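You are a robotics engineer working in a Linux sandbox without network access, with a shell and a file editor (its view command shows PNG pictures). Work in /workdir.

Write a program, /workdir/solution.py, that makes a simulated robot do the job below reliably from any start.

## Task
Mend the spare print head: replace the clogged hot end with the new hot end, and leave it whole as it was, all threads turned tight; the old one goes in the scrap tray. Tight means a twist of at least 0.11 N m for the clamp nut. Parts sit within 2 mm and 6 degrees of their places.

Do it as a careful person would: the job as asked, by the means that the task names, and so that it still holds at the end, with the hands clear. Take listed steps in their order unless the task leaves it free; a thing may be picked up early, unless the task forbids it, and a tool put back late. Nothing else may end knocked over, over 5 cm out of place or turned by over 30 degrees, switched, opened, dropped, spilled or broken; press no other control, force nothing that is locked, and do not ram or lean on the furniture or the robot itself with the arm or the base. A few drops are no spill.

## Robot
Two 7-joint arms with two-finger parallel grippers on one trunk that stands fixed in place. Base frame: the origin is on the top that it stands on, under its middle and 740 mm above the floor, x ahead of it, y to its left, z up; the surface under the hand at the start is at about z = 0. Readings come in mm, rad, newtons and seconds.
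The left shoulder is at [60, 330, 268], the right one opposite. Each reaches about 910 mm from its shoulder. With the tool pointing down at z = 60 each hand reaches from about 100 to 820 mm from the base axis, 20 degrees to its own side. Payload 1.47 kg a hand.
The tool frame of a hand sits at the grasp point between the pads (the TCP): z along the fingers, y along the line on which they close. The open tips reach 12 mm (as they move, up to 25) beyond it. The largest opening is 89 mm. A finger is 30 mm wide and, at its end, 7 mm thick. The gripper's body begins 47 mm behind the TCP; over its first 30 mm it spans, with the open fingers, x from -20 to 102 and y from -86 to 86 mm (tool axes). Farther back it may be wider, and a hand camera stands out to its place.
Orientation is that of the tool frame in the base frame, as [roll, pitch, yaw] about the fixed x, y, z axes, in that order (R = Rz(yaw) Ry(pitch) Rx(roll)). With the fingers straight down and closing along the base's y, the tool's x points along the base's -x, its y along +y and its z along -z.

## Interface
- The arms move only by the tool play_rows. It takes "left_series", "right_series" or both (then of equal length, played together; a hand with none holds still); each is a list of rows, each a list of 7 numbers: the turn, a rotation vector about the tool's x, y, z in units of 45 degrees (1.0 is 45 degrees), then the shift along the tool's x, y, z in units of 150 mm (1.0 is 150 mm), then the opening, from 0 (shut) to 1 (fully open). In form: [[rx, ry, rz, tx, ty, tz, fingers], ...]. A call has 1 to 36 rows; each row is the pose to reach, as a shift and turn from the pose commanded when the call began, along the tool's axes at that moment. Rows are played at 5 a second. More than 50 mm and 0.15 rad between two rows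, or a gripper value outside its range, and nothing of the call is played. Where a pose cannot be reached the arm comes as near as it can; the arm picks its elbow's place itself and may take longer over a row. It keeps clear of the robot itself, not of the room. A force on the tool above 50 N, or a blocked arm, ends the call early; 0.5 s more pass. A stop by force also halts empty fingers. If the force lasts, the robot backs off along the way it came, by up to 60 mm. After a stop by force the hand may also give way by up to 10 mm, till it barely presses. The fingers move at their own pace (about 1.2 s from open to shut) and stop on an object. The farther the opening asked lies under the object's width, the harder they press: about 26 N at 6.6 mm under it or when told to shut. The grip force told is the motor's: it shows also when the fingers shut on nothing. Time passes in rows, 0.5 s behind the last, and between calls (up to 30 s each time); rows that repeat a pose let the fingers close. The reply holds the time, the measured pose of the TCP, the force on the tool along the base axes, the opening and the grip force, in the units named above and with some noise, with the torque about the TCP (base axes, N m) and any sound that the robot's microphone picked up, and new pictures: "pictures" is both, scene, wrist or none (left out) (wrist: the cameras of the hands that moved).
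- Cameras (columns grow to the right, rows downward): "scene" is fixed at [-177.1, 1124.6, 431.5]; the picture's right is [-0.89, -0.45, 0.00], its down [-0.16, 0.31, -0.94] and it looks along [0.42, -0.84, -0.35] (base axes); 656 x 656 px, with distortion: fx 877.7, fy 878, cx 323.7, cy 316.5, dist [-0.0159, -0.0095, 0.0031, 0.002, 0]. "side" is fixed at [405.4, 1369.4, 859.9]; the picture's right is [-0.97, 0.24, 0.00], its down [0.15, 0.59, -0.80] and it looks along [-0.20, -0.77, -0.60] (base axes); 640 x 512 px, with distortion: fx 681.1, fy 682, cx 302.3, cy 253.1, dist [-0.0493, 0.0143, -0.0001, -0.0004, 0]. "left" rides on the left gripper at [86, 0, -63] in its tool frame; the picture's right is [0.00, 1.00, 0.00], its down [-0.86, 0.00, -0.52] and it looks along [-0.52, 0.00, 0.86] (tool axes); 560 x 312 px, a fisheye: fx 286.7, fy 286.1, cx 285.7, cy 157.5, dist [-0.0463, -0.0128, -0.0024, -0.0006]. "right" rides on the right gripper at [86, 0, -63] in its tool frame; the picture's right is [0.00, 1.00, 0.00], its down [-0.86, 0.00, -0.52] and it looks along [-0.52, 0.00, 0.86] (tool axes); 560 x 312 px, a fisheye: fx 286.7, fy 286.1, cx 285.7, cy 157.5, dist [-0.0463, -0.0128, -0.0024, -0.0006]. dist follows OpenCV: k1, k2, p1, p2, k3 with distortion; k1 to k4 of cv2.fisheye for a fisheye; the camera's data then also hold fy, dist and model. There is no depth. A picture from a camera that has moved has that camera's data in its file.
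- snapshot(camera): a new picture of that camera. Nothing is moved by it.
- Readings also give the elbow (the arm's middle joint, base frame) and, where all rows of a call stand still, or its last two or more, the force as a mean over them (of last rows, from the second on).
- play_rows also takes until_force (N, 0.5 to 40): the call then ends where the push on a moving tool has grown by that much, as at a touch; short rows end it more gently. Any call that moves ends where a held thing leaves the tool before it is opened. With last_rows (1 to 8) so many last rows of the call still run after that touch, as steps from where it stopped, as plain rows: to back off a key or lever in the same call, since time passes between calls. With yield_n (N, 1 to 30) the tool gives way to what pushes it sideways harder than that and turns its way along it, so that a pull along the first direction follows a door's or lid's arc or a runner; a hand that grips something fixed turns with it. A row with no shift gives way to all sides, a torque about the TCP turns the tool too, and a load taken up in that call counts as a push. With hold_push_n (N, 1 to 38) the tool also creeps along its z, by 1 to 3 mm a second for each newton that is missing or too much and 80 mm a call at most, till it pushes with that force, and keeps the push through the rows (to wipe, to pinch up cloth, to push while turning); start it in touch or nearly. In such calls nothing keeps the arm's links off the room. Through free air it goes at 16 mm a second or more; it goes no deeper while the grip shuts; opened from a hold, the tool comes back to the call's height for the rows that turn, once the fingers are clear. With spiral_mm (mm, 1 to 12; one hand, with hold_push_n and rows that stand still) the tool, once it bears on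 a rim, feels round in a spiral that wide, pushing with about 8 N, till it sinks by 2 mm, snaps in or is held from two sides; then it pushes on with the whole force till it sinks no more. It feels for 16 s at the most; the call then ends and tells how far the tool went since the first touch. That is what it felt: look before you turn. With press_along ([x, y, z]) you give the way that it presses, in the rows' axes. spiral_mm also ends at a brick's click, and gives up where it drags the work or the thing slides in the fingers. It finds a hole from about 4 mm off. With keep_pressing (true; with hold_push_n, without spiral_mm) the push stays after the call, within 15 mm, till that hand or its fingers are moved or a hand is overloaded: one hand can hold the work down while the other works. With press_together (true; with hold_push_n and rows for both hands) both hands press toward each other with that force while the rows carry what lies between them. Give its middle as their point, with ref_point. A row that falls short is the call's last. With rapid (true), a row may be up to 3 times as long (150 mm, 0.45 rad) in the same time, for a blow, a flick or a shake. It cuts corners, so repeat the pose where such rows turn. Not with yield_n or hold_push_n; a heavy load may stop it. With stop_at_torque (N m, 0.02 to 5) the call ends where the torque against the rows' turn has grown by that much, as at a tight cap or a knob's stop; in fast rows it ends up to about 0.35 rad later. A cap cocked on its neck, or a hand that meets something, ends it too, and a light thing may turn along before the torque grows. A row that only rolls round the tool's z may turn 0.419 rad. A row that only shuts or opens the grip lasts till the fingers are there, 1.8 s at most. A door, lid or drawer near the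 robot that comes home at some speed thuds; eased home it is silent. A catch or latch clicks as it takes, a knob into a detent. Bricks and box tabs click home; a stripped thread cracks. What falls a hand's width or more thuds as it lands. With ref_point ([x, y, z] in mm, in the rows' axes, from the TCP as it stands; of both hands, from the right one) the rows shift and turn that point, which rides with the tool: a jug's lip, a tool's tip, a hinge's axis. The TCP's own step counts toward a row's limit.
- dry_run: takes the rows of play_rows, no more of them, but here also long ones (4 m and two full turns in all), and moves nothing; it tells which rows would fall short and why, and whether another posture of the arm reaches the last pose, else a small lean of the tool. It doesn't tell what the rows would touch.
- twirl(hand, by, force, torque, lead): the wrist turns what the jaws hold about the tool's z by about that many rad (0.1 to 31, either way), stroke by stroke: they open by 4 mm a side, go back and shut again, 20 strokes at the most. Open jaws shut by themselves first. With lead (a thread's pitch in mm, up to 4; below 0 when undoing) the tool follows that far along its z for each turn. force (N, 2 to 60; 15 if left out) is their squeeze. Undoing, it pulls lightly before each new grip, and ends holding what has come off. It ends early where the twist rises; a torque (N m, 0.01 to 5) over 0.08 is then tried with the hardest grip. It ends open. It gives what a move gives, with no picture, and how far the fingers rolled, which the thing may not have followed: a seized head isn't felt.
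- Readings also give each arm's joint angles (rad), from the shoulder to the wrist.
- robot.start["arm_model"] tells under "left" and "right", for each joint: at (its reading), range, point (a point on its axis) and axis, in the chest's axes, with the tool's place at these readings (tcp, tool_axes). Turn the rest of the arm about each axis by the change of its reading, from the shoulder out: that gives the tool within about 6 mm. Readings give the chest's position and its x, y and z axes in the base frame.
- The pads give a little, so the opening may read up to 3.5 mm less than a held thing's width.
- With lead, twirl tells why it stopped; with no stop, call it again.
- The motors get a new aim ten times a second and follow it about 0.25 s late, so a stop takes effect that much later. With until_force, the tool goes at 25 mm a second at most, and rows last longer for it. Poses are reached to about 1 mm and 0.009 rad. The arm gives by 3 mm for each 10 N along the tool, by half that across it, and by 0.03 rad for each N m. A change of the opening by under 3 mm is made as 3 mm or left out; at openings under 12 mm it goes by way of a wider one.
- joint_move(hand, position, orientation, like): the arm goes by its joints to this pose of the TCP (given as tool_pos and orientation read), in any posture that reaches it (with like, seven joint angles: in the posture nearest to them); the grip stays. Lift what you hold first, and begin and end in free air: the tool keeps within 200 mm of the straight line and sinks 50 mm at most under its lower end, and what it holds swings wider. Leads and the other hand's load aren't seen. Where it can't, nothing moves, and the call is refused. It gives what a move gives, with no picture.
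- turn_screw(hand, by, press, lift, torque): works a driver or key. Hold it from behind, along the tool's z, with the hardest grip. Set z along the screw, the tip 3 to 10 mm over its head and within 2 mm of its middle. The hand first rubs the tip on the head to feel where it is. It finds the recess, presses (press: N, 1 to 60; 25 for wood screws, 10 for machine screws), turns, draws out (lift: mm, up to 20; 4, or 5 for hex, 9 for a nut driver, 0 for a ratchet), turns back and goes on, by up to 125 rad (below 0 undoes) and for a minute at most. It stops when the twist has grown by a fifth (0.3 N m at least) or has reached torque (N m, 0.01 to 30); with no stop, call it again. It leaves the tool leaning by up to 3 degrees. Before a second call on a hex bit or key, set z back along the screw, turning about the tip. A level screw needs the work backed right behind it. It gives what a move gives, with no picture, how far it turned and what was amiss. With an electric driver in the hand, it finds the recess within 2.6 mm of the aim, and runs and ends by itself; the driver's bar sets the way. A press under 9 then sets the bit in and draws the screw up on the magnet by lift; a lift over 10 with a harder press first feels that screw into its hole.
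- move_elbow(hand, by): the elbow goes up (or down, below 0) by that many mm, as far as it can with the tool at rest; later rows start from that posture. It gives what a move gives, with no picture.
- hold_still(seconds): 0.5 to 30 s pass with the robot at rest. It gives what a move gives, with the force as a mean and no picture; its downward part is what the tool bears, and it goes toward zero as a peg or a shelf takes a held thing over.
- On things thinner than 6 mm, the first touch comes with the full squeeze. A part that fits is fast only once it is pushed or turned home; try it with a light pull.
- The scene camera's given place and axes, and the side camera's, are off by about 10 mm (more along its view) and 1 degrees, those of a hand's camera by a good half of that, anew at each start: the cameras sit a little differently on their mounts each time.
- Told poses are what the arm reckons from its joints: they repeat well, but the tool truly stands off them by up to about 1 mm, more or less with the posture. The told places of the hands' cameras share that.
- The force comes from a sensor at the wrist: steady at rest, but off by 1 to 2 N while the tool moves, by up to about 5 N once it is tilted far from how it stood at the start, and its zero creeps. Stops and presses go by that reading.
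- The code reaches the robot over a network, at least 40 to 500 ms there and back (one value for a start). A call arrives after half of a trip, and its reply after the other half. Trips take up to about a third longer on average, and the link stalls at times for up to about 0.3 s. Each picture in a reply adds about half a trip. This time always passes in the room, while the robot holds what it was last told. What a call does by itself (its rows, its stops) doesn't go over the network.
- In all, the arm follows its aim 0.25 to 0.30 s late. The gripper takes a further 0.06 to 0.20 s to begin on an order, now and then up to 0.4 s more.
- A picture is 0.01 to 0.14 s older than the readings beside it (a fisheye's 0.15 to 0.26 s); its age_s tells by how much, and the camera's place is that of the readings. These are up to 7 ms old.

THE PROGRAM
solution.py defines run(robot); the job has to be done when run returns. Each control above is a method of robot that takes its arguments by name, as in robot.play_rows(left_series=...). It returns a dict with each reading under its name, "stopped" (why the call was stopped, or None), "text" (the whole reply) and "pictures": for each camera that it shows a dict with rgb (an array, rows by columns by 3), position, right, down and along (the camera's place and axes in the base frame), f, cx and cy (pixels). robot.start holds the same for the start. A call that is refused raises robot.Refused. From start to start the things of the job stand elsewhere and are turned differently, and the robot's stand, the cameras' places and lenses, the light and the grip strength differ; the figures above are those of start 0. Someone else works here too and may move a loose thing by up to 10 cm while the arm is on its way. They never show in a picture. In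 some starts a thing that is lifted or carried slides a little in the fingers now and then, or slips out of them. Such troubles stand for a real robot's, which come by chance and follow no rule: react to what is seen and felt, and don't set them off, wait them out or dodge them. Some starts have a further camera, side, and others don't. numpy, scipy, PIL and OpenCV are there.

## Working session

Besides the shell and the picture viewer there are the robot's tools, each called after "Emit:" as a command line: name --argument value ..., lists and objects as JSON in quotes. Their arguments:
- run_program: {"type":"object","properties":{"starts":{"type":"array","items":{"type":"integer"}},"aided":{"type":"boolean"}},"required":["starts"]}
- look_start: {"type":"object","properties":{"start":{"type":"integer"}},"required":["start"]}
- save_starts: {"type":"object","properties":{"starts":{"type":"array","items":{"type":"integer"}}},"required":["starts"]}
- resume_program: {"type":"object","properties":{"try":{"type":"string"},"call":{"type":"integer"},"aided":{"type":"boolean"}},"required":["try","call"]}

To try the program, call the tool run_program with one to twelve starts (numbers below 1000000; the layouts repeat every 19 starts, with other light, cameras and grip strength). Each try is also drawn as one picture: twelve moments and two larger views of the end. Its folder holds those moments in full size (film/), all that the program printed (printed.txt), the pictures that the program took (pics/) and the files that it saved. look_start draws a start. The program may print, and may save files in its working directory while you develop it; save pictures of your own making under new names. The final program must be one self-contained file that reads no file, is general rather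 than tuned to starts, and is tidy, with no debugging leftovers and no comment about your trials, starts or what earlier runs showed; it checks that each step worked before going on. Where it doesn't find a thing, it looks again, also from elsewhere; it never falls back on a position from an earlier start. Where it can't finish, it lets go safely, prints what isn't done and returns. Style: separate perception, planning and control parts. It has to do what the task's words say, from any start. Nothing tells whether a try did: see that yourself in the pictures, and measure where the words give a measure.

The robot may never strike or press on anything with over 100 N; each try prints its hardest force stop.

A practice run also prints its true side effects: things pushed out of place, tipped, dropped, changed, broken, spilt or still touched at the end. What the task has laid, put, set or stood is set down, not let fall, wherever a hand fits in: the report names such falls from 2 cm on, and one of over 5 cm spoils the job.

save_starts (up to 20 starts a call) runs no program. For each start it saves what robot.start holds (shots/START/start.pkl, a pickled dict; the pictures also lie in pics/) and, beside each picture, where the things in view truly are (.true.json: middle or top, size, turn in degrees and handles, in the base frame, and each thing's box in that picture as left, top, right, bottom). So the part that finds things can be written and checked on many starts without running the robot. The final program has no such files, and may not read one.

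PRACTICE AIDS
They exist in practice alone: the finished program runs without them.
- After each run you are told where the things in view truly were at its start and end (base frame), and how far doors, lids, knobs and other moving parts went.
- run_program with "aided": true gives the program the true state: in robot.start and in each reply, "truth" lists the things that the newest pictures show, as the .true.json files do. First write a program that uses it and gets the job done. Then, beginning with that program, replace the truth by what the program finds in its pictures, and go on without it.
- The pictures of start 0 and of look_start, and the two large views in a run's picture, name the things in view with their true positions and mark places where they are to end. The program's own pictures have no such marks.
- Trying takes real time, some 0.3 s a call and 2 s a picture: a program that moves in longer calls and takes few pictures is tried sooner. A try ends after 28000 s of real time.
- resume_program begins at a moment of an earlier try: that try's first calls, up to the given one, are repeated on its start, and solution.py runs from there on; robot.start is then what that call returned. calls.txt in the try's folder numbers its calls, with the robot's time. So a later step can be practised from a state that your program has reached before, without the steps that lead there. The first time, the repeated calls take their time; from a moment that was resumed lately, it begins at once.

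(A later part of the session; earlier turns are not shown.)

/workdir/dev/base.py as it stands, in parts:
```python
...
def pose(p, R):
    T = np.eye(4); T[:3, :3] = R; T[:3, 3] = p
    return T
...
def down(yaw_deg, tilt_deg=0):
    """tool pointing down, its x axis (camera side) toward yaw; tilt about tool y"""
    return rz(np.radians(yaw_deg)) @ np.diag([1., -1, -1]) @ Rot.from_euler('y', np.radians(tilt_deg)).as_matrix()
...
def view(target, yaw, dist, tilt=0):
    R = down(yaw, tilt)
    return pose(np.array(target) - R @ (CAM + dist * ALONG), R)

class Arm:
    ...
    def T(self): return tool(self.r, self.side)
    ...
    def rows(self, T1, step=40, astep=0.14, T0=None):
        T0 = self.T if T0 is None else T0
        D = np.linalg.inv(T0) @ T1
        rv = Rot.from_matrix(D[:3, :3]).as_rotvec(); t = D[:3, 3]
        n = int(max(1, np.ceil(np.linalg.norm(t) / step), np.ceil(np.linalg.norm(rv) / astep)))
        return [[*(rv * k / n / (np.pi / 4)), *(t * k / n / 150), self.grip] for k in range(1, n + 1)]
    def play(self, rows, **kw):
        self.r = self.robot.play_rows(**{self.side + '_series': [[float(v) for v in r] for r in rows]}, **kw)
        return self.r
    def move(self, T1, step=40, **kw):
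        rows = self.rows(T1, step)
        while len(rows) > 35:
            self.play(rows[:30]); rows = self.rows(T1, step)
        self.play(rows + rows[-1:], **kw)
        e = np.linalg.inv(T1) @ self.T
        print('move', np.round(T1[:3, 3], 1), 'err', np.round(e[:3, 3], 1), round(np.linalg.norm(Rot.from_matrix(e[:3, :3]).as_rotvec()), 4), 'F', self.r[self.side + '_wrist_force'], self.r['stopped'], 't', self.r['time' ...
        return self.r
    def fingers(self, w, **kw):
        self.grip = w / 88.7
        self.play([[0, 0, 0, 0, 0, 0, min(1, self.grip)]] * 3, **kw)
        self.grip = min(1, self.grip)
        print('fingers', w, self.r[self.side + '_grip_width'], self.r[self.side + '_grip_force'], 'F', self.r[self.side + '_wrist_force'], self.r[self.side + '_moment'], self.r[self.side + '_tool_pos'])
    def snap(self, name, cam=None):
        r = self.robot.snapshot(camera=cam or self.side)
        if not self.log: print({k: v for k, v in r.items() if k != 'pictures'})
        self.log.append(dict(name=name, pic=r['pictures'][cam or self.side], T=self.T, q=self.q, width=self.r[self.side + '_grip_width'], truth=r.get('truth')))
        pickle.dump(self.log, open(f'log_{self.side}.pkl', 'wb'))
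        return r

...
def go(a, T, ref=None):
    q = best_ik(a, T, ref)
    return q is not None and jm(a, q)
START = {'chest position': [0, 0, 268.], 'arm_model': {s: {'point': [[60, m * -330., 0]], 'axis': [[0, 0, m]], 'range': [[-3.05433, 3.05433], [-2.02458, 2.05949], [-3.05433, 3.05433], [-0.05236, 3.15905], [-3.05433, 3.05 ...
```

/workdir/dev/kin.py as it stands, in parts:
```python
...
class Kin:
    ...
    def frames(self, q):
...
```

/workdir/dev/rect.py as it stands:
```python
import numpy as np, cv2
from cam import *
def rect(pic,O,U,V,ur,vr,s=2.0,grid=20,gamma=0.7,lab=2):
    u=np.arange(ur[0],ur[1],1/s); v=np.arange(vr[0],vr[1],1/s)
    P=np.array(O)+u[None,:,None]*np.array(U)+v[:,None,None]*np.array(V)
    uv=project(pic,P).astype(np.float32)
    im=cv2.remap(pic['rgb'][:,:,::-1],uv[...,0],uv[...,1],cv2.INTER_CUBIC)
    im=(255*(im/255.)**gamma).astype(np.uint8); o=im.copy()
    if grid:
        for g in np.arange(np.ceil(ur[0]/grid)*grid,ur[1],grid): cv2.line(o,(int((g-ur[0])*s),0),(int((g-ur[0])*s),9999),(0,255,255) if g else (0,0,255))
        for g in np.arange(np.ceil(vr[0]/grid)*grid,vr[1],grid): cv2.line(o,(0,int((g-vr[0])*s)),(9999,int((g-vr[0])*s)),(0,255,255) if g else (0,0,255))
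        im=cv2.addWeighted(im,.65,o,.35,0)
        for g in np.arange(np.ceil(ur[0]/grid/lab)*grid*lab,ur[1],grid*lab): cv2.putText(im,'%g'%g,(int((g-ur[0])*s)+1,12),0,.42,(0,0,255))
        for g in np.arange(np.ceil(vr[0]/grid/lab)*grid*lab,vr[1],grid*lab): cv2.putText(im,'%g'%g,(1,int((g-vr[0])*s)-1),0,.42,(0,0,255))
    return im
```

Emit:
run_program --starts '[15]'

```text
start 15: the program ran to its end; ended at 76 s after 57 calls; force stops 0; side effects: none; picture: runs/004_start15/film.png
truly, at the start (base frame, mm): new hot end middle [237.0, 64.0, 11.0], turned -5.0 degrees; fan shroud middle [122.0, 80.0, 50.0], turned 90.0 degrees; clamp nut middle [97.0, 94.0, 70.0], turned 90.0 degrees; clogged hot end middle [141.0, 80.0, 44.0], turned 90.0 degrees; scrap top [120.0, -120.0, 4.0], turned 93.0 degrees; axle pin middle [209.0, 480.0, 7.0], turned 10.0 degrees; axle pin middle [209.0, 540.0, 7.0], turned 5.0 degrees
truly, at the end (base frame, mm): new hot end middle [237.0, 64.0, 11.0], turned -5.0 degrees; fan shroud middle [122.0, 80.0, 50.0], turned 90.0 degrees; clamp nut middle [97.0, 94.0, 70.0], turned 90.0 degrees; clogged hot end middle [141.0, 80.0, 44.0], turned 90.0 degrees; scrap top [120.0, -120.0, 4.0], turned 93.0 degrees; leaflet middle [-164.0, 58.0, 133.0], turned 90.0 degrees; scrap tray middle [120.0, -120.0, 13.0], turned 93.0 degrees; ball bearing middle [60.0, 464.0, 16.0], turned 90.0 degrees; axle pin middle [209.0, 480.0, 7.0], turned 10.0 degrees
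jm [ 0.66 -0.15 -0.09  1.7  -0.01  1.58  2.15] dq [-0.114 -0.001  0.102  0.003  0.014 -0.003 -0.012] dp [-0.   0.3 -0.3] None t 12.3
jm [ 0.42  0.47 -0.29  1.24  1.5   2.58  2.9 ] dq [-0.031 -0.007  0.05   0.004 -0.024 -0.019  0.001] dp [ 0.2  0.4 -0.2] None t 16.6
jm [ 0.   -0.3   0.    1.57  0.    1.57  0.  ] dq [ 0.005 -0.002 -0.005  0.003  0.002 -0.003  0.002] dp [0.1 0.1 0.1] None t 23.8
jm [-0.62 -0.12  0.    0.12  0.    1.57  0.  ] dq [ 0.002  0.008  0.014 -0.015 -0.014  0.006  0.003] dp [ 0.3 -0.5 -0.5] None t 29.1
jm [-0.62 -0.12  0.    1.57  0.    1.57  0.  ] dq [ 0.066  0.    -0.059  0.001 -0.009  0.001  0.005] dp [-0.6  0.2 -0.1] None t 34.5
jm [-2.19 -0.12  0.    0.12  0.    1.57  0.  ] dq [ 0.012  0.008  0.031 -0.015 -0.04   0.008  0.002] dp [ 0.7 -0.1 -0.6] None t 40.1
jm [-2.19 -0.12  0.    1.57  0.    1.57  0.  ] dq [ 0.073  0.    -0.065 -0.001 -0.007  0.004  0.003] dp [ 0.8 -0.8  0.7] None t 45.6
jm [0.8  0.98 0.   0.79 0.93 2.82 2.47] dq [-0.003  0.003  0.01   0.001 -0.003 -0.     0.002] dp [-0.3  0.3 -0.1] None t 47.2
jm [ 0.66 -0.15 -0.09  1.7  -0.01  1.58  2.15] dq [ 0.013 -0.001 -0.011  0.003 -0.004 -0.002  0.002] dp [ 0.1 -0.3 -0.2] None t 51.4
jm [ 1.13 -0.57 -0.01  2.64 -0.    1.07  1.12] dq [ 0.017  0.002 -0.01   0.    -0.013 -0.     0.011] dp [-0.4  0.1 -0.2] None t 54.3
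jm [ 1.12 -1.04 -0.01  2.87 -0.01  1.31  1.9 ] dq [-0.054 -0.     0.043  0.001  0.043  0.    -0.045] dp [-0.1 -0.  -0.3] None t 57.0
jm [ 0.66 -0.15 -0.09  1.7  -0.01  1.58  2.15] dq [-0.032  0.005  0.027 -0.004  0.003  0.004 -0.001] dp [ 0.1 -0.  -0.2] None t 60.5
jm [-0.   -0.75  0.    2.17  0.    1.73  0.  ] dq [-0.003  0.002 -0.    -0.002 -0.    -0.    -0.007] dp [0.1 0.8 0.5] None t 68.1
jm [ 1.12 -1.04 -0.01  2.87 -0.01  1.3   1.9 ] dq [-0.056  0.002  0.043 -0.     0.04   0.002 -0.039] dp [ 0.1  0.5 -0. ] None t 73.8
jm [ 1.12 -1.   -0.01  2.57 -0.01  1.57  1.9 ] dq [-0.073 -0.     0.039 -0.001  0.036  0.001 -0.048] dp [ 0.2 -0.1  0.3] None t 75.2
REFUSED [ 0.46 -1.1   0.37  2.69  0.12  1.91  1.55] [118. 254. 250.] it found no way there; nothing moved
```

```bash
cd /workdir/dev && python3 - <<'E'
import pickle
from rect import *; from ov import *; from base import START
L=pickle.load(open('../runs/004_start15/L.pkl','rb'))
k=Kin(START,'left')
ims=[]
for i,d in enumerate(L[:4]):
    Rs,ps=k.frames(d['qb'])
    R=Rs[2]
    U=R[:,0] if i<2 else R[:,1]
    ims.append(rect(d['right'],ps[0],U,-R[:,2],(-180,180),(-720,280),s=1.35))
cv2.imwrite('../v/a.jpg',np.hstack(ims))
ims=[rect(L[4]['right'],(0,0,0),(0,1,0),(0,0,-1),(-150,150),(-900,20),s=1.3)]
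s=pickle.load(open('../shots/5/start.pkl','rb'))
ims.append(rect(s['pictures']['side'],(0,0,0),(1,0,0),(0,0,-1),(-200,150),(-900,20),s=1.3))
s=pickle.load(open('../shots/12/start.pkl','rb'))
ims.append(rect(s['pictures']['scene'],(0,0,0),(1,0,0),(0,0,-1),(-200,150),(-900,20),s=1.3))
s=pickle.load(open('../shots/10/start.pkl','rb'))
ims.append(rect(s['pictures']['side'],(0,0,0),(1,0,0),(0,0,-1),(-200,150),(-900,20),s=1.3))
cv2.imwrite('../v/b.jpg',np.hstack(ims))
cv2.imwrite('../v/c.jpg',np.vstack([np.hstack([L[5]['right']['rgb'],L[6]['right']['rgb']]),np.hstack([L[7]['left']['rgb'],L[8]['left']['rgb']])])[:,:,::-1])
E
```

```text
(no output)
```

View /workdir/v/a.jpg

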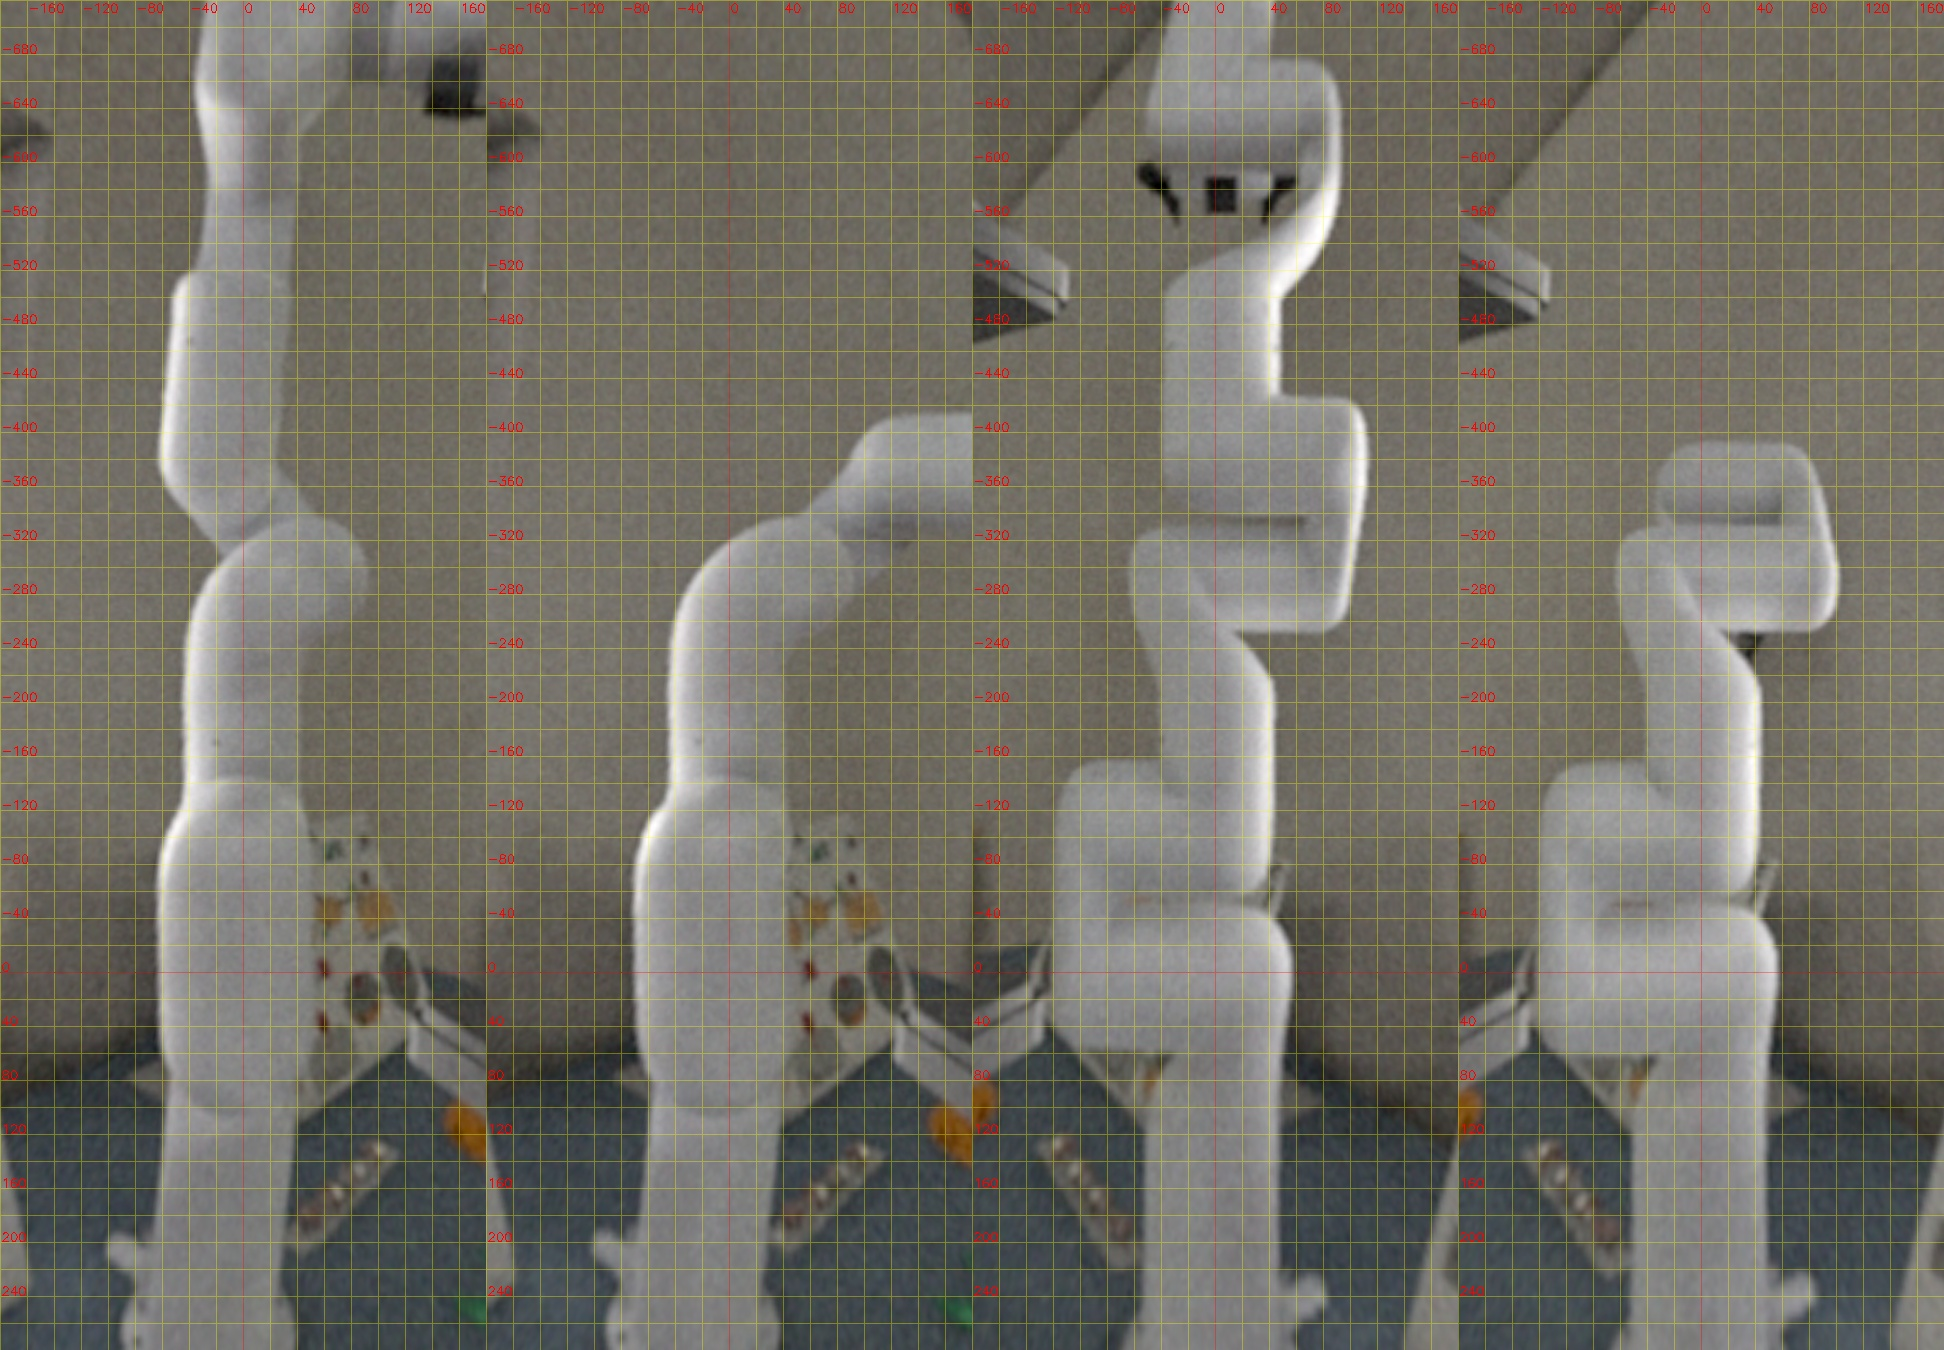

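View /workdir/v/b.jpg

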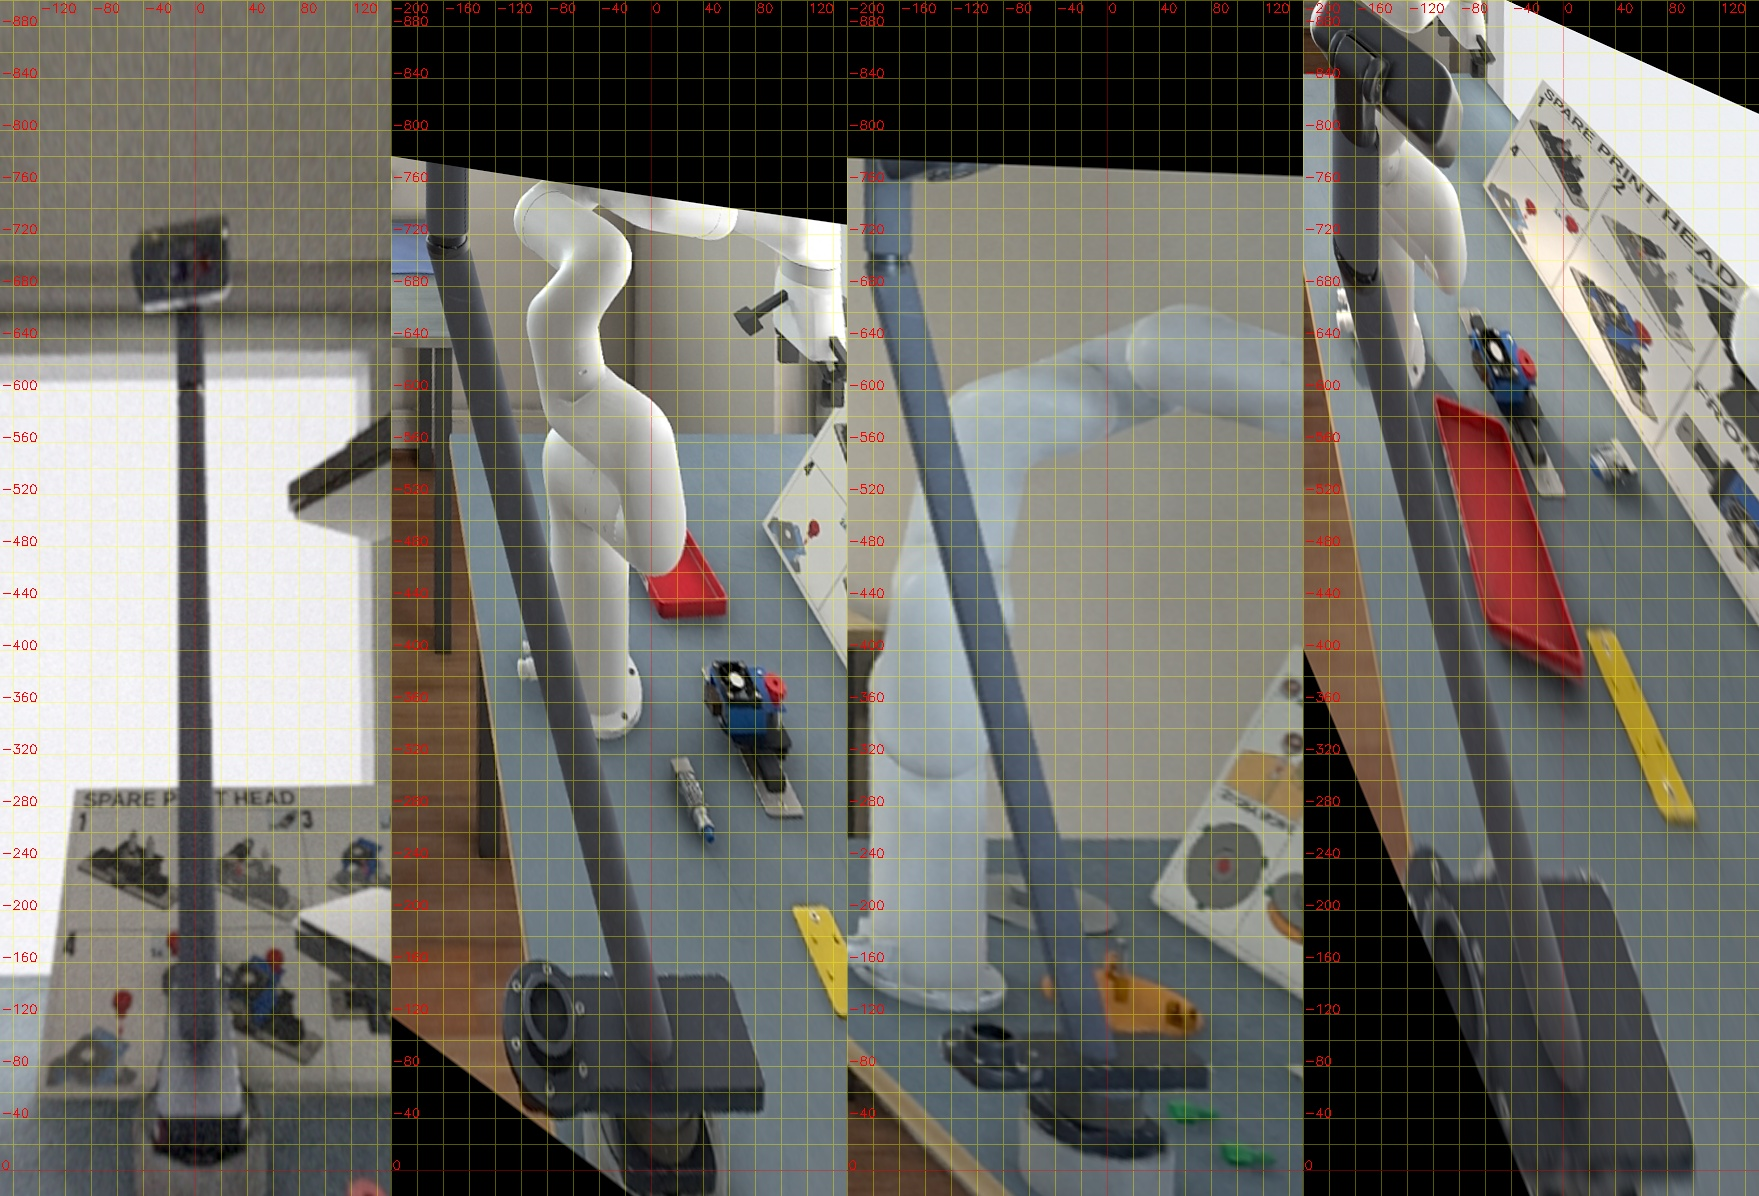

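View /workdir/v/c.jpg

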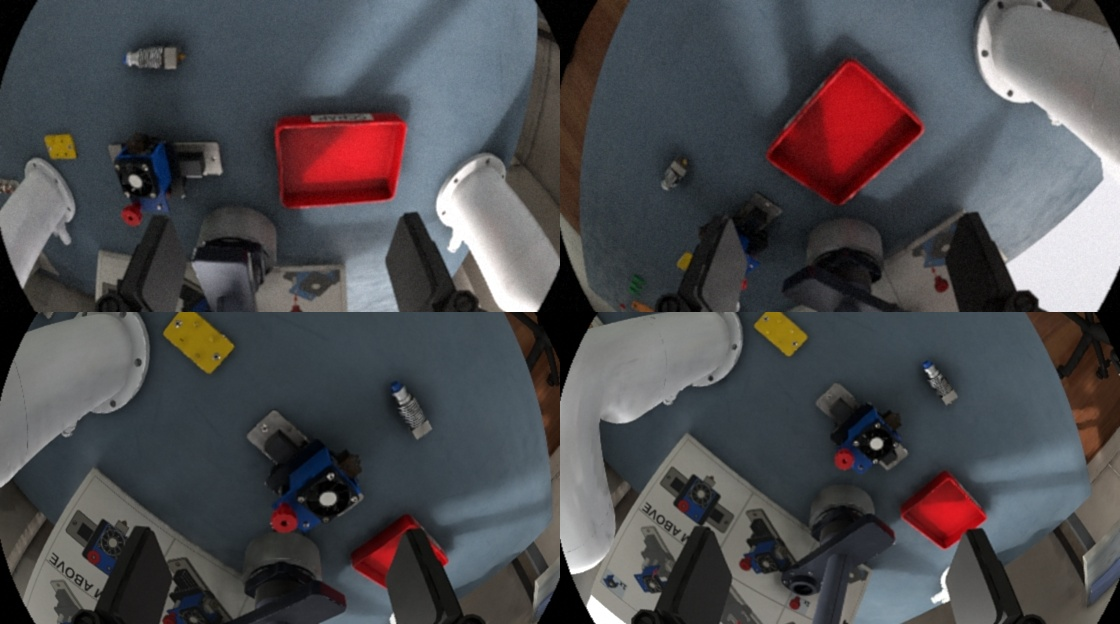

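```bash
cd /workdir/dev && cat > e4.py <<'E'
def brief(a, tag):
    r = a.r; s = a.side
    print(tag, 't', r['time'], 'p', r[s + '_tool_pos'], r[s + '_orientation'], 'F', r[s + '_wrist_force'], r[s + '_moment'], 'w', r[s + '_grip_width'], r[s + '_grip_force'], 'stopped:', r['stopped'], {k: v for k, v in r.items() if not k.startswith(('left', 'right', 'chest', 'text', 'pictures', 'time', 'stopped', 'truth'))})
def tru(r, *names):
    for t in r.get('truth') or []:
        if t['name'] in names: print('   truth', t['name'], t['centre'], t['yaw'], t['tilt'], t['foot_top_z'])
def run(robot):
    a = Arm(robot, 'right')
    go(a, pose([300, 20, 250], down(90)))
    go(a, view([230, 10, 0], 45, 110)); a.snap('plate')
    go(a, pose([300, 20, 100], down(90)))
    go(a, view([230, 10, 0], 45, 110, -30)); a.snap('plate')
    go(a, pose([300, 20, 100], down(90)))
    for w in (88.7, 60, 44, 30, 20, 0):
        go(a, pose([300, 20, 35], down(90))); a.fingers(w)
        a.play(a.rows(pose([300, 20, 5], down(90)), 2), until_force=3); brief(a, f'touch {w}')
        a.r = robot.hold_still(seconds=1); brief(a, '   still')
        a.move(pose([300, 20, 35], down(90)))
    a.fingers(36)
    go(a, pose([300, 20, 150], down(90)))
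    go(a, pose([253, 156, 150], down(90))); a.snap('over')
    a.move(pose([253, 156, 97], down(90))); a.snap('at')
    a.move(pose([253, 156, 97], down(90)))
    a.fingers(18); a.snap('grip')
    for i in range(6):
        a.r = robot.twirl(hand='right', by=-6.28, lead=-0.7, force=15, torque=0.4); brief(a, 'twirl')
        r = a.snap('tw'); tru(r, 'clamp nut')
        if a.r['right_grip_width'] < 22: break
    print(a.r['text'])
E
cat kin.py base.py e4.py > ../solution.py
```

```text
(no output)
```

Emit:
run_program --starts '[9]' --aided true

```text
start 9: the program ran to its end; ended at 281 s after 65 calls; force stops 0; side effects: ph nut is still touched; picture: runs/005_start9/film.png
truly, at the start (base frame, mm): new hot end middle [117.0, 197.0, 11.0], turned 85.0 degrees; fan shroud middle [228.0, 170.0, 50.0], turned -90.0 degrees; clamp nut middle [253.0, 156.0, 70.0], turned -90.0 degrees; clogged hot end middle [209.0, 170.0, 44.0], turned -90.0 degrees; scrap top [230.0, 370.0, 4.0], turned -87.0 degrees; leaflet middle [453.0, 274.0, 133.0], turned -75.0 degrees; scrap tray middle [230.0, 370.0, 13.0], turned -87.0 degrees; ball bearing middle [290.0, -214.0, 16.0], turned -90.0 degrees
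truly, at the end (base frame, mm): new hot end middle [117.0, 197.0, 11.0], turned 85.0 degrees; fan shroud middle [228.0, 170.0, 50.0], turned -90.0 degrees; clamp nut middle [253.0, 156.0, 80.0], turned -107.0 degrees; clogged hot end middle [209.0, 170.0, 44.0], turned -90.0 degrees; scrap top [230.0, 370.0, 4.0], turned -87.0 degrees; leaflet middle [453.0, 274.0, 133.0], turned -75.0 degrees; scrap tray middle [230.0, 370.0, 13.0], turned -87.0 degrees; ball bearing middle [290.0, -214.0, 16.0], turned -90.0 degrees; ball bearing middle [289.0, -248.0, 15.0], turned 0.0 degrees; axle pin middle [141.0, -230.0, 7.0], turned -170.0 degrees
 0.008 -0.001 -0.005 -0.     0.005] dp [-0.1  0.4 -0.2] None t 70.2
move [253. 156.  97.] err [-0.1  0.3  0.1] 0.0018 F [0.1, -0.6, 0.0] None t 71.8
move [253. 156.  97.] err [ 0.   0.3 -0.2] 0.0016 F [-0.1, -0.4, 0.0] None t 73.2
fingers 18 21.1 18.1 F [0.3, -0.3, 0.1] [0.03, -0.02, -0.02] [253.0, 156.0, 97.2]
twirl t 111.4 p [252.8, 155.4, 97.8] [-3.136, 0.002, 1.571] F [0.1, -0.2, 0.0] [0.04, 0.01, 0.0] w 31.9 0.0 stopped: None {'fingers rolled': -6.283, 'strokes': 4}
   truth clamp nut [253.0, 156.0, 71.0] -90.0 0 [60.0, 82.0]
twirl t 148.2 p [253.1, 156.5, 98.5] [-3.133, 0.002, 1.571] F [0.2, -0.4, 0.0] [0.06, 0.02, 0.0] w 31.9 0.1 stopped: None {'fingers rolled': -6.283, 'strokes': 4}
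   truth clamp nut [253.0, 156.0, 72.0] -90.0 0 [61.0, 83.0]
twirl t 185.0 p [253.2, 155.4, 99.5] [-3.131, -0.002, 1.573] F [0.2, -0.3, 0.0] [0.06, 0.02, -0.01] w 31.9 0.1 stopped: None {'fingers rolled': -6.283, 'strokes': 4}
   truth clamp nut [253.0, 156.0, 72.0] -90.0 0 [61.0, 83.0]
twirl t 221.6 p [253.4, 156.4, 100.2] [-3.126, 0.0, 1.573] F [0.2, -0.4, 0.1] [0.08, 0.02, 0.0] w 31.9 0.0 stopped: None {'fingers rolled': -6.283, 'strokes': 4}
   truth clamp nut [253.0, 156.0, 73.0] -91.0 0 [62.0, 84.0]
twirl t 258.0 p [253.5, 155.5, 100.5] [-3.121, -0.002, 1.574] F [0.3, -0.1, 0.0] [0.02, 0.05, -0.01] w 31.9 0.1 stopped: None {'fingers rolled': -6.283, 'strokes': 4}
   truth clamp nut [253.0, 156.0, 74.0] -95.0 0 [63.0, 85.0]
twirl t 281.0 p [253.2, 156.1, 107.6] [3.127, -0.002, -1.744] F [0.2, -0.2, -0.1] [0.04, 0.02, 0.0] w 20.9 27.1 stopped: it has come off its thread and is still held {'fingers rolled': -6.109, 'strokes': 3}
   truth clamp nut [253.0, 156.0, 80.0] -107.0 0 [69.0, 91.0]
time: 281.0
left_tool_pos: [323.8, 473.3, 373.1]
left_orientation: [3.142, 0.0, -3.14]
left_wrist_force: [0.1, -0.2, 0.1]
left_moment: [0.03, -0.01, 0.0]
left_grip_width: 88.8
left_grip_force: 0.0
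left_joint angles: [-0.866, -0.611, 0.244, 2.15, 0.14, 1.588, 2.482]
left_elbow: [-12.0, 225.8, 537.1]
right_tool_pos: [253.2, 156.1, 107.6]
right_orientation: [3.127, -0.002, -1.744]
right_wrist_force: [0.2, -0.2, -0.1]
right_moment: [0.04, 0.02, 0.0]
right_grip_width: 20.9
right_grip_force: 27.1
right_joint angles: [0.243, 0.602, 1.068, 1.953, -0.627, 0.974, -2.927]
right_elbow: [229.9, -240.0, 495.1]
chest position: [-0.0, -0.1, 267.9]
chest axes: [[1.0, 0.0, 0.0], [0.0, 1.0, 0.0], [0.0, 0.0, 1.0]]
fingers rolled: -6.109
strokes: 3
stopped: it has come off its thread and is still held
```

```bash
cd /workdir && grep -v '^{' runs/005_start9/printed.txt | head -50 | cut -c1-260; python3 -c "
import pickle,cv2,numpy as np
L=pickle.load(open('runs/005_start9/log_right.pkl','rb'))
ims=[cv2.resize(L[i]['pic']['rgb'][:,130:440,::-1],None,fx=2.1,fy=2.1,interpolation=cv2.INTER_CUBIC) for i in (0,1,2,3,4,-1)]
M=np.vstack([np.hstack(ims[:3]),np.hstack(ims[3:])])
cv2.imwrite('v/a.jpg',(255*(M/255.)**0.7).astype(np.uint8))
"
```

```text
jm [ 0.98 -0.16 -0.01  2.15 -0.    1.15 -0.6 ] dq [-0.036  0.002  0.032  0.001  0.006  0.    -0.002] dp [-0.3  0.1 -0.3] None t 5.7
jm [ 1.1   0.04  0.03  2.67 -0.    0.42  0.35] dq [-0.141  0.001  0.14  -0.002 -0.013 -0.     0.011] dp [ 0.3  0.5 -0.1] None t 8.6
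jm [ 0.95  0.05  0.02  2.39 -0.    0.7  -0.6 ] dq [-0.12   0.     0.118  0.001 -0.006  0.001  0.001] dp [0.1 0.  0.3] None t 11.8
jm [1.02 0.38 0.03 2.12 0.13 1.15 0.17] dq [ 0.019  0.002 -0.018 -0.002  0.006  0.002 -0.002] dp [-0.4  0.3  0.4] None t 14.5
jm [ 0.95  0.05  0.02  2.39 -0.    0.7  -0.6 ] dq [-0.031 -0.001  0.031  0.001  0.003  0.001 -0.004] dp [-0.3  0.   0.5] None t 17.5
jm [ 0.97  0.21  0.    2.42 -0.    0.51 -0.6 ] dq [-0.051  0.002  0.048 -0.001 -0.015  0.001  0.01 ] dp [-0.1 -0.1 -0.2] None t 18.6
fingers 88.7 88.8 0.1 F [0.0, 0.1, 0.0] [-0.01, -0.02, 0.0] [300.0, 20.0, 35.2]
touch 88.7 t 23.4 p [300.4, 20.2, 12.3] [-3.14, 0.0, 1.569] F [-0.7, -0.1, 1.0] [0.01, -0.06, 0.0] w 88.8 0.2 stopped: stopped in row 14 (right hand): the force on the tool changed by as much as was asked; the commanded pose now lies on the row's line, as far 
   still t 25.1 p [300.5, 20.2, 12.4] [-3.14, -0.002, 1.569] F [-0.5, -0.2, 0.8] [0.02, -0.04, -0.01] w 88.8 0.2 stopped: None {}
move [300.  20.  35.] err [ 0.3 -1.   0.3] 0.0069 F [-0.1, -0.2, -0.1] None t 26.2
jm [ 0.97  0.21  0.    2.42 -0.    0.51 -0.6 ] dq [-0.051  0.002  0.051 -0.001 -0.036  0.001  0.026] dp [ 0.2  0.1 -0.3] None t 27.2
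fingers 60 60.0 0.1 F [-0.2, 0.0, -0.1] [0.01, -0.02, 0.01] [300.3, 20.2, 34.6]
touch 60 t 31.5 p [299.7, 20.1, 21.3] [3.138, -0.003, 1.574] F [-0.2, -0.4, 0.7] [0.02, -0.03, 0.01] w 60.0 0.6 stopped: stopped in row 9 (right hand): the force on the tool changed by as much as was asked; the commanded pose now lies on the row's line, as far
   still t 33.2 p [299.8, 20.1, 21.3] [3.136, -0.003, 1.574] F [-0.3, -0.3, 0.3] [0.02, -0.03, 0.0] w 60.0 0.4 stopped: None {}
move [300.  20.  35.] err [ 0.  -0.1  0.4] 0.0079 F [-0.3, 0.0, -0.1] None t 34.3
jm [ 0.97  0.21  0.    2.42 -0.    0.51 -0.6 ] dq [-0.063  0.004  0.06  -0.003 -0.023  0.003  0.014] dp [ 0.1  0.2 -0.4] None t 35.3
fingers 44 43.9 0.1 F [-0.2, -0.1, -0.2] [0.02, -0.04, 0.0] [300.0, 20.2, 34.5]
touch 44 t 39.3 p [300.4, 19.9, 23.7] [-3.138, 0.002, 1.573] F [-0.3, -0.1, 0.7] [0.03, -0.04, 0.01] w 43.9 0.0 stopped: stopped in row 8 (right hand): the force on the tool changed by as much as was asked; the commanded pose now lies on the row's line, as far
   still t 41.0 p [300.4, 19.9, 23.7] [-3.138, 0.002, 1.573] F [-0.3, -0.2, 0.5] [0.03, -0.03, 0.0] w 43.9 0.0 stopped: None {}
move [300.  20.  35.] err [ 0.1 -0.8 -0.1] 0.0107 F [-0.1, -0.2, -0.2] None t 42.1
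jm [ 0.97  0.21  0.    2.42 -0.    0.51 -0.6 ] dq [-0.065  0.002  0.062 -0.    -0.029 -0.004  0.021] dp [ 0.4 -0.  -0.6] None t 43.0
fingers 30 30.0 0.0 F [-0.2, -0.4, -0.1] [0.05, -0.02, 0.0] [300.5, 20.0, 34.5]
touch 30 t 46.8 p [299.8, 20.3, 24.9] [-3.142, 0.0, 1.571] F [-0.2, -0.3, 0.6] [0.02, 0.0, -0.01] w 30.0 0.1 stopped: stopped in row 7 (right hand): the force on the tool changed by as much as was asked; the commanded pose now lies on the row's line, as far al
   still t 48.5 p [299.8, 20.3, 24.9] [3.14, 0.0, 1.571] F [-0.2, -0.3, 0.3] [0.03, -0.01, 0.0] w 30.0 0.3 stopped: None {}
move [300.  20.  35.] err [-0.5 -0.2  0.3] 0.0026 F [-0.2, -0.2, -0.2] None t 49.6
jm [ 0.97  0.21  0.    2.42 -0.    0.51 -0.6 ] dq [-0.068  0.001  0.065  0.002 -0.03  -0.004  0.022] dp [-0.2 -0.5 -0.3] None t 50.6
fingers 20 19.9 0.1 F [-0.2, -0.2, -0.1] [0.03, -0.03, 0.0] [299.8, 19.6, 34.7]
touch 20 t 54.7 p [300.3, 19.8, 25.3] [-3.142, 0.0, 1.571] F [-0.3, -0.4, 0.6] [0.03, -0.02, -0.01] w 19.9 0.3 stopped: stopped in row 7 (right hand): the force on the tool changed by as much as was asked; the commanded pose now lies on the row's line, as far 
   still t 56.4 p [300.3, 19.8, 25.3] [3.14, 0.0, 1.571] F [-0.2, -0.3, 0.4] [0.04, -0.02, -0.01] w 19.9 0.1 stopped: None {}
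move [300.  20.  35.] err [ 0.1 -0.7  0.3] 0.0026 F [-0.1, -0.4, 0.0] None t 57.5
jm [ 0.97  0.21  0.    2.42 -0.    0.51 -0.6 ] dq [-0.072  0.002  0.067 -0.    -0.032 -0.004  0.022] dp [ 0.3 -0.1 -0.3] None t 58.5
fingers 0 0.0 22.7 F [-0.2, -0.2, 0.0] [0.03, -0.04, -0.01] [300.3, 20.0, 34.6]
touch 0 t 62.3 p [299.6, 19.8, 24.3] [-3.142, 0.0, 1.569] F [-0.1, -0.4, 0.5] [0.05, 0.0, 0.01] w 0.0 22.6 stopped: stopped in row 7 (right hand): the force on the tool changed by as much as was asked; the commanded pose now lies on the row's line, as far alon
   still t 64.0 p [299.6, 19.8, 24.3] [3.14, 0.0, 1.571] F [0.0, -0.4, 0.2] [0.04, 0.0, 0.01] w 0.0 22.6 stopped: None {}
move [300.  20.  35.] err [0.4 0.6 0.1] 0.0016 F [-0.1, -0.5, -0.2] None t 65.2
fingers 36 36.0 0.0 F [-0.1, -0.5, -0.2] [0.07, -0.01, 0.0] [300.5, 20.2, 34.9]
jm [ 0.99 -0.05 -0.02  2.33 -0.    0.86 -0.6 ] dq [-0.119 -0.003  0.119  0.002  0.006 -0.003 -0.004] dp [-0.4  0.3  0.3] None t 68.7
jm [ 1.18  0.26  0.01  1.95 -0.    0.94 -0.38] dq [-0.006  0.001  0.008 -0.001 -0.005 -0.     0.005] dp [-0.1  0.4 -0.2] None t 70.2
move [253. 156.  97.] err [-0.1  0.3  0.1] 0.0018 F [0.1, -0.6, 0.0] None t 71.8
move [253. 156.  97.] err [ 0.   0.3 -0.2] 0.0016 F [-0.1, -0.4, 0.0] None t 73.2
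fingers 18 21.1 18.1 F [0.3, -0.3, 0.1] [0.03, -0.02, -0.02] [253.0, 156.0, 97.2]
twirl t 111.4 p [252.8, 155.4, 97.8] [-3.136, 0.002, 1.571] F [0.1, -0.2, 0.0] [0.04, 0.01, 0.0] w 31.9 0.0 stopped: None {'fingers rolled': -6.283, 'strokes': 4}
   truth clamp nut [253.0, 156.0, 71.0] -90.0 0 [60.0, 82.0]
twirl t 148.2 p [253.1, 156.5, 98.5] [-3.133, 0.002, 1.571] F [0.2, -0.4, 0.0] [0.06, 0.02, 0.0] w 31.9 0.1 stopped: None {'fingers rolled': -6.283, 'strokes': 4}
   truth clamp nut [253.0, 156.0, 72.0] -90.0 0 [61.0, 83.0]
twirl t 185.0 p [253.2, 155.4, 99.5] [-3.131, -0.002, 1.573] F [0.2, -0.3, 0.0] [0.06, 0.02, -0.01] w 31.9 0.1 stopped: None {'fingers rolled': -6.283, 'strokes': 4}
   truth clamp nut [253.0, 156.0, 72.0] -90.0 0 [61.0, 83.0]
twirl t 221.6 p [253.4, 156.4, 100.2] [-3.126, 0.0, 1.573] F [0.2, -0.4, 0.1] [0.08, 0.02, 0.0] w 31.9 0.0 stopped: None {'fingers rolled': -6.283, 'strokes': 4}
   truth clamp nut [253.0, 156.0, 73.0] -91.0 0 [62.0, 84.0]
twirl t 258.0 p [253.5, 155.5, 100.5] [-3.121, -0.002, 1.574] F [0.3, -0.1, 0.0] [0.02, 0.05, -0.01] w 31.9 0.1 stopped: None {'fingers rolled': -6.283, 'strokes': 4}
```

View /workdir/v/a.jpg

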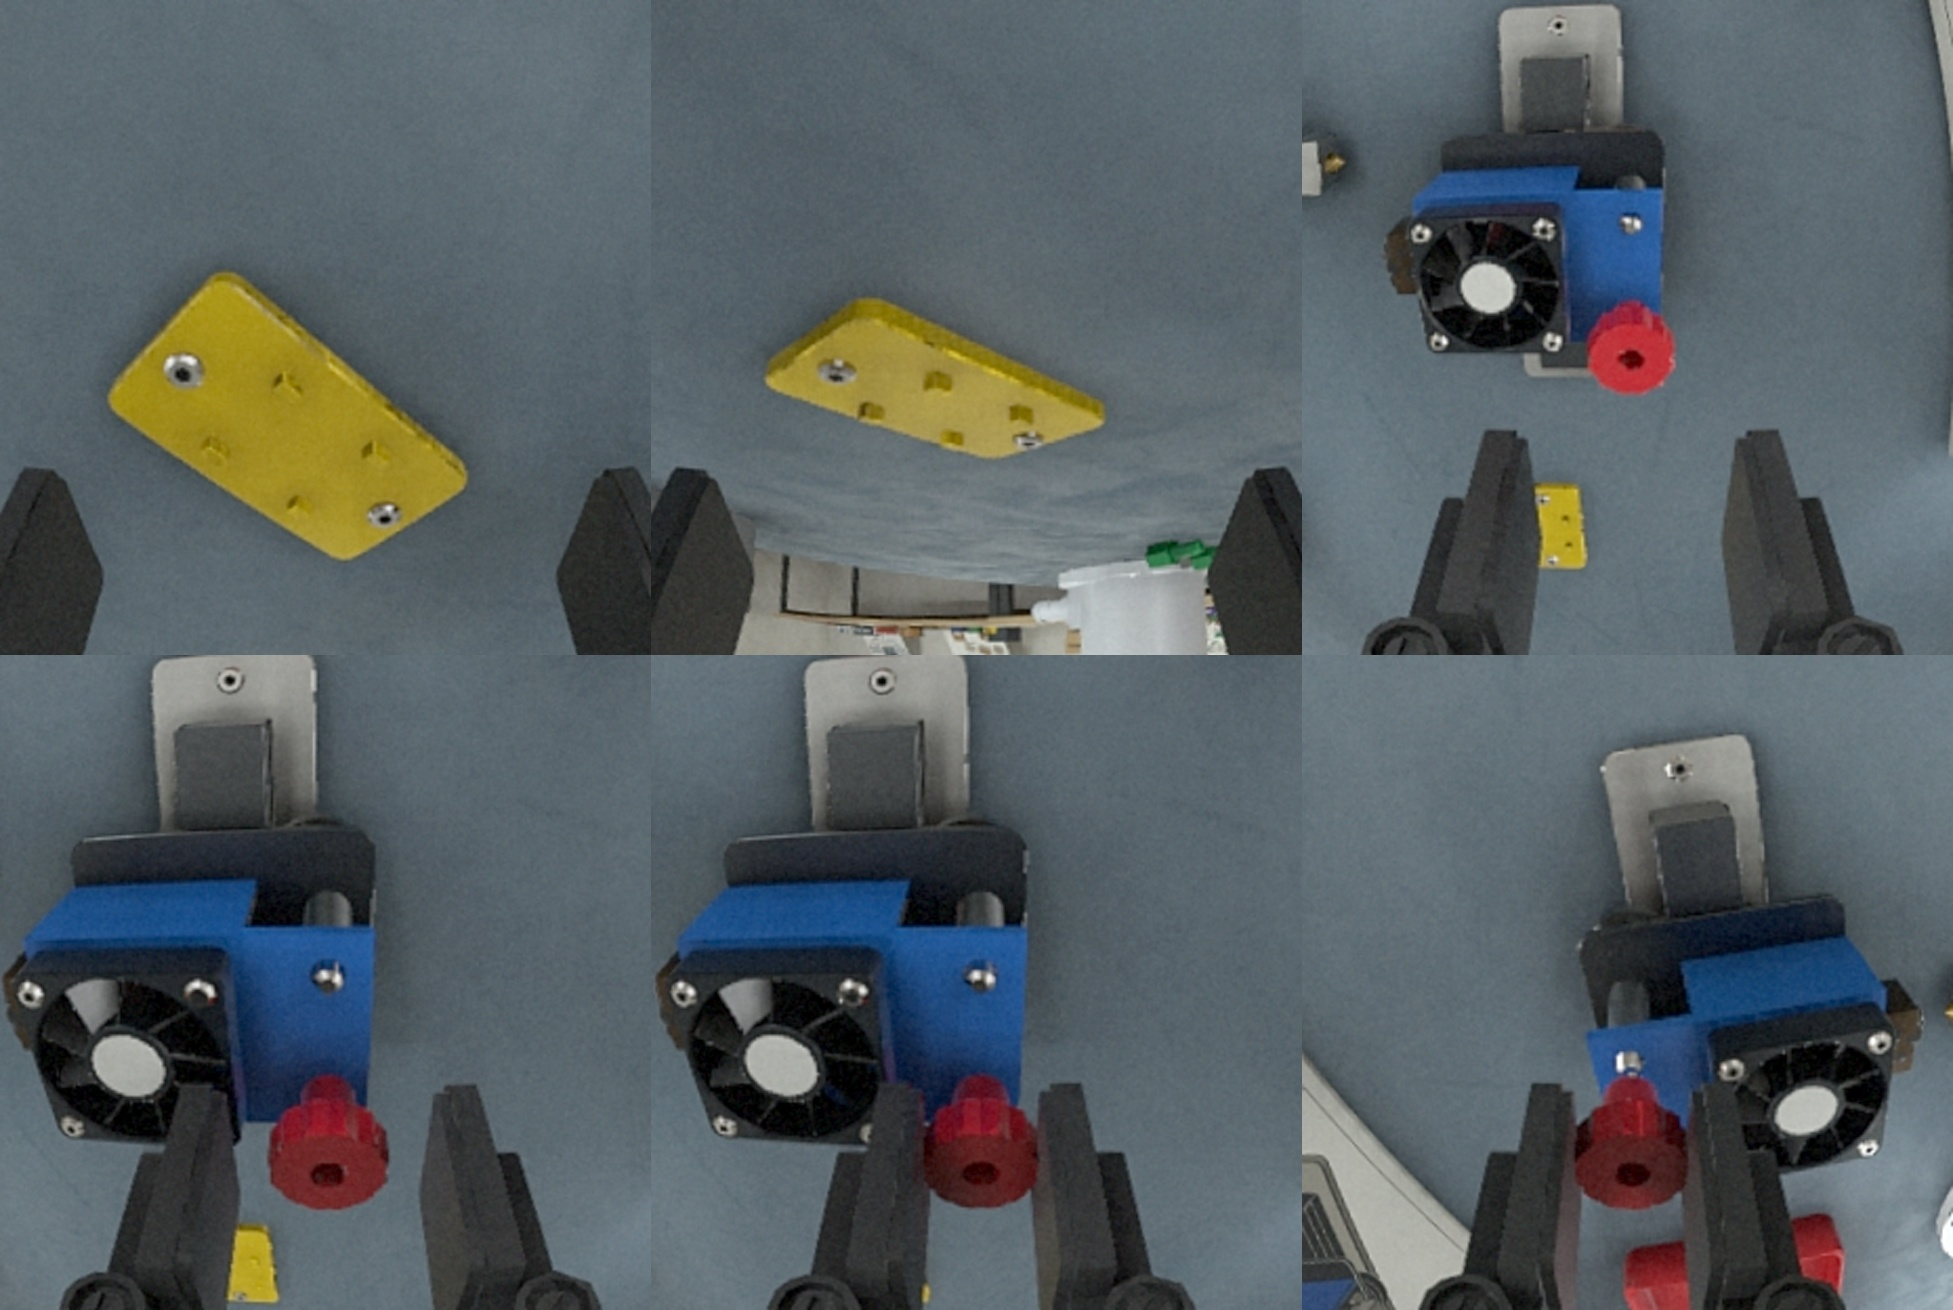

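```bash
cd /workdir/dev && sed -n '1,/^def run/p' e4.py | head -n -1 >> base.py && tail -3 ../runs/005_start9/calls.txt && cat > e5.py <<'E'
def run(robot):
    a = Arm(robot, 'right'); a.grip = 0.15
    R = a.T[:3, :3]
    a.move(pose([253, 156, 130], R))
    go(a, pose([300, 60, 130], down(180)))
    tru(a.snap('nut'), 'clamp nut')
    a.move(pose([300, 60, 45], down(180)))
    a.play(a.rows(pose([300, 60, 30], down(180)), 1), until_force=2); brief(a, 'touch')
    a.fingers(36); tru(a.snap('nut'), 'clamp nut')
    a.move(pose([300, 60, 130], down(180))); tru(a.snap('nut'), 'clamp nut')
    a.fingers(60)
    go(a, view([228, 170, 50], 0, 135)); a.snap('nonut')
    go(a, pose([216, 170, 120], down(0))); a.snap('over')
    a.move(pose([216, 170, 68], down(0))); a.move(pose([216, 170, 68], down(0))); a.snap('at')
    a.fingers(40); a.snap('grip')
    for z in (72, 78, 90, 130):
        a.move(pose([216, 170, z], down(0)), step=5); tru(a.snap('lift'), 'fan shroud')
    go(a, pose([330, 150, 130], down(90)))
    a.move(pose([330, 150, 50], down(90)))
    a.play(a.rows(pose([330, 150, 30], down(90)), 1), until_force=2); brief(a, 'touch')
    a.fingers(60); tru(a.snap('sh'), 'fan shroud')
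    a.move(pose([330, 150, 130], down(90))); tru(a.snap('sh'), 'fan shroud')
    for yaw, tilt in ((0, 0), (90, 0), (45, 0), (180, 0), (90, -25), (135, -15)):
        go(a, view([225, 170, 45], yaw, 170, tilt)); go(a, view([225, 170, 45], yaw, 120, tilt)); a.snap('open'); go(a, view([225, 170, 45], yaw, 170, tilt))
E
cat kin.py base.py e5.py > ../solution.py
```

```text
63 258.2 s snapshot
64 281.0 s twirl
65 281.2 s snapshot
```

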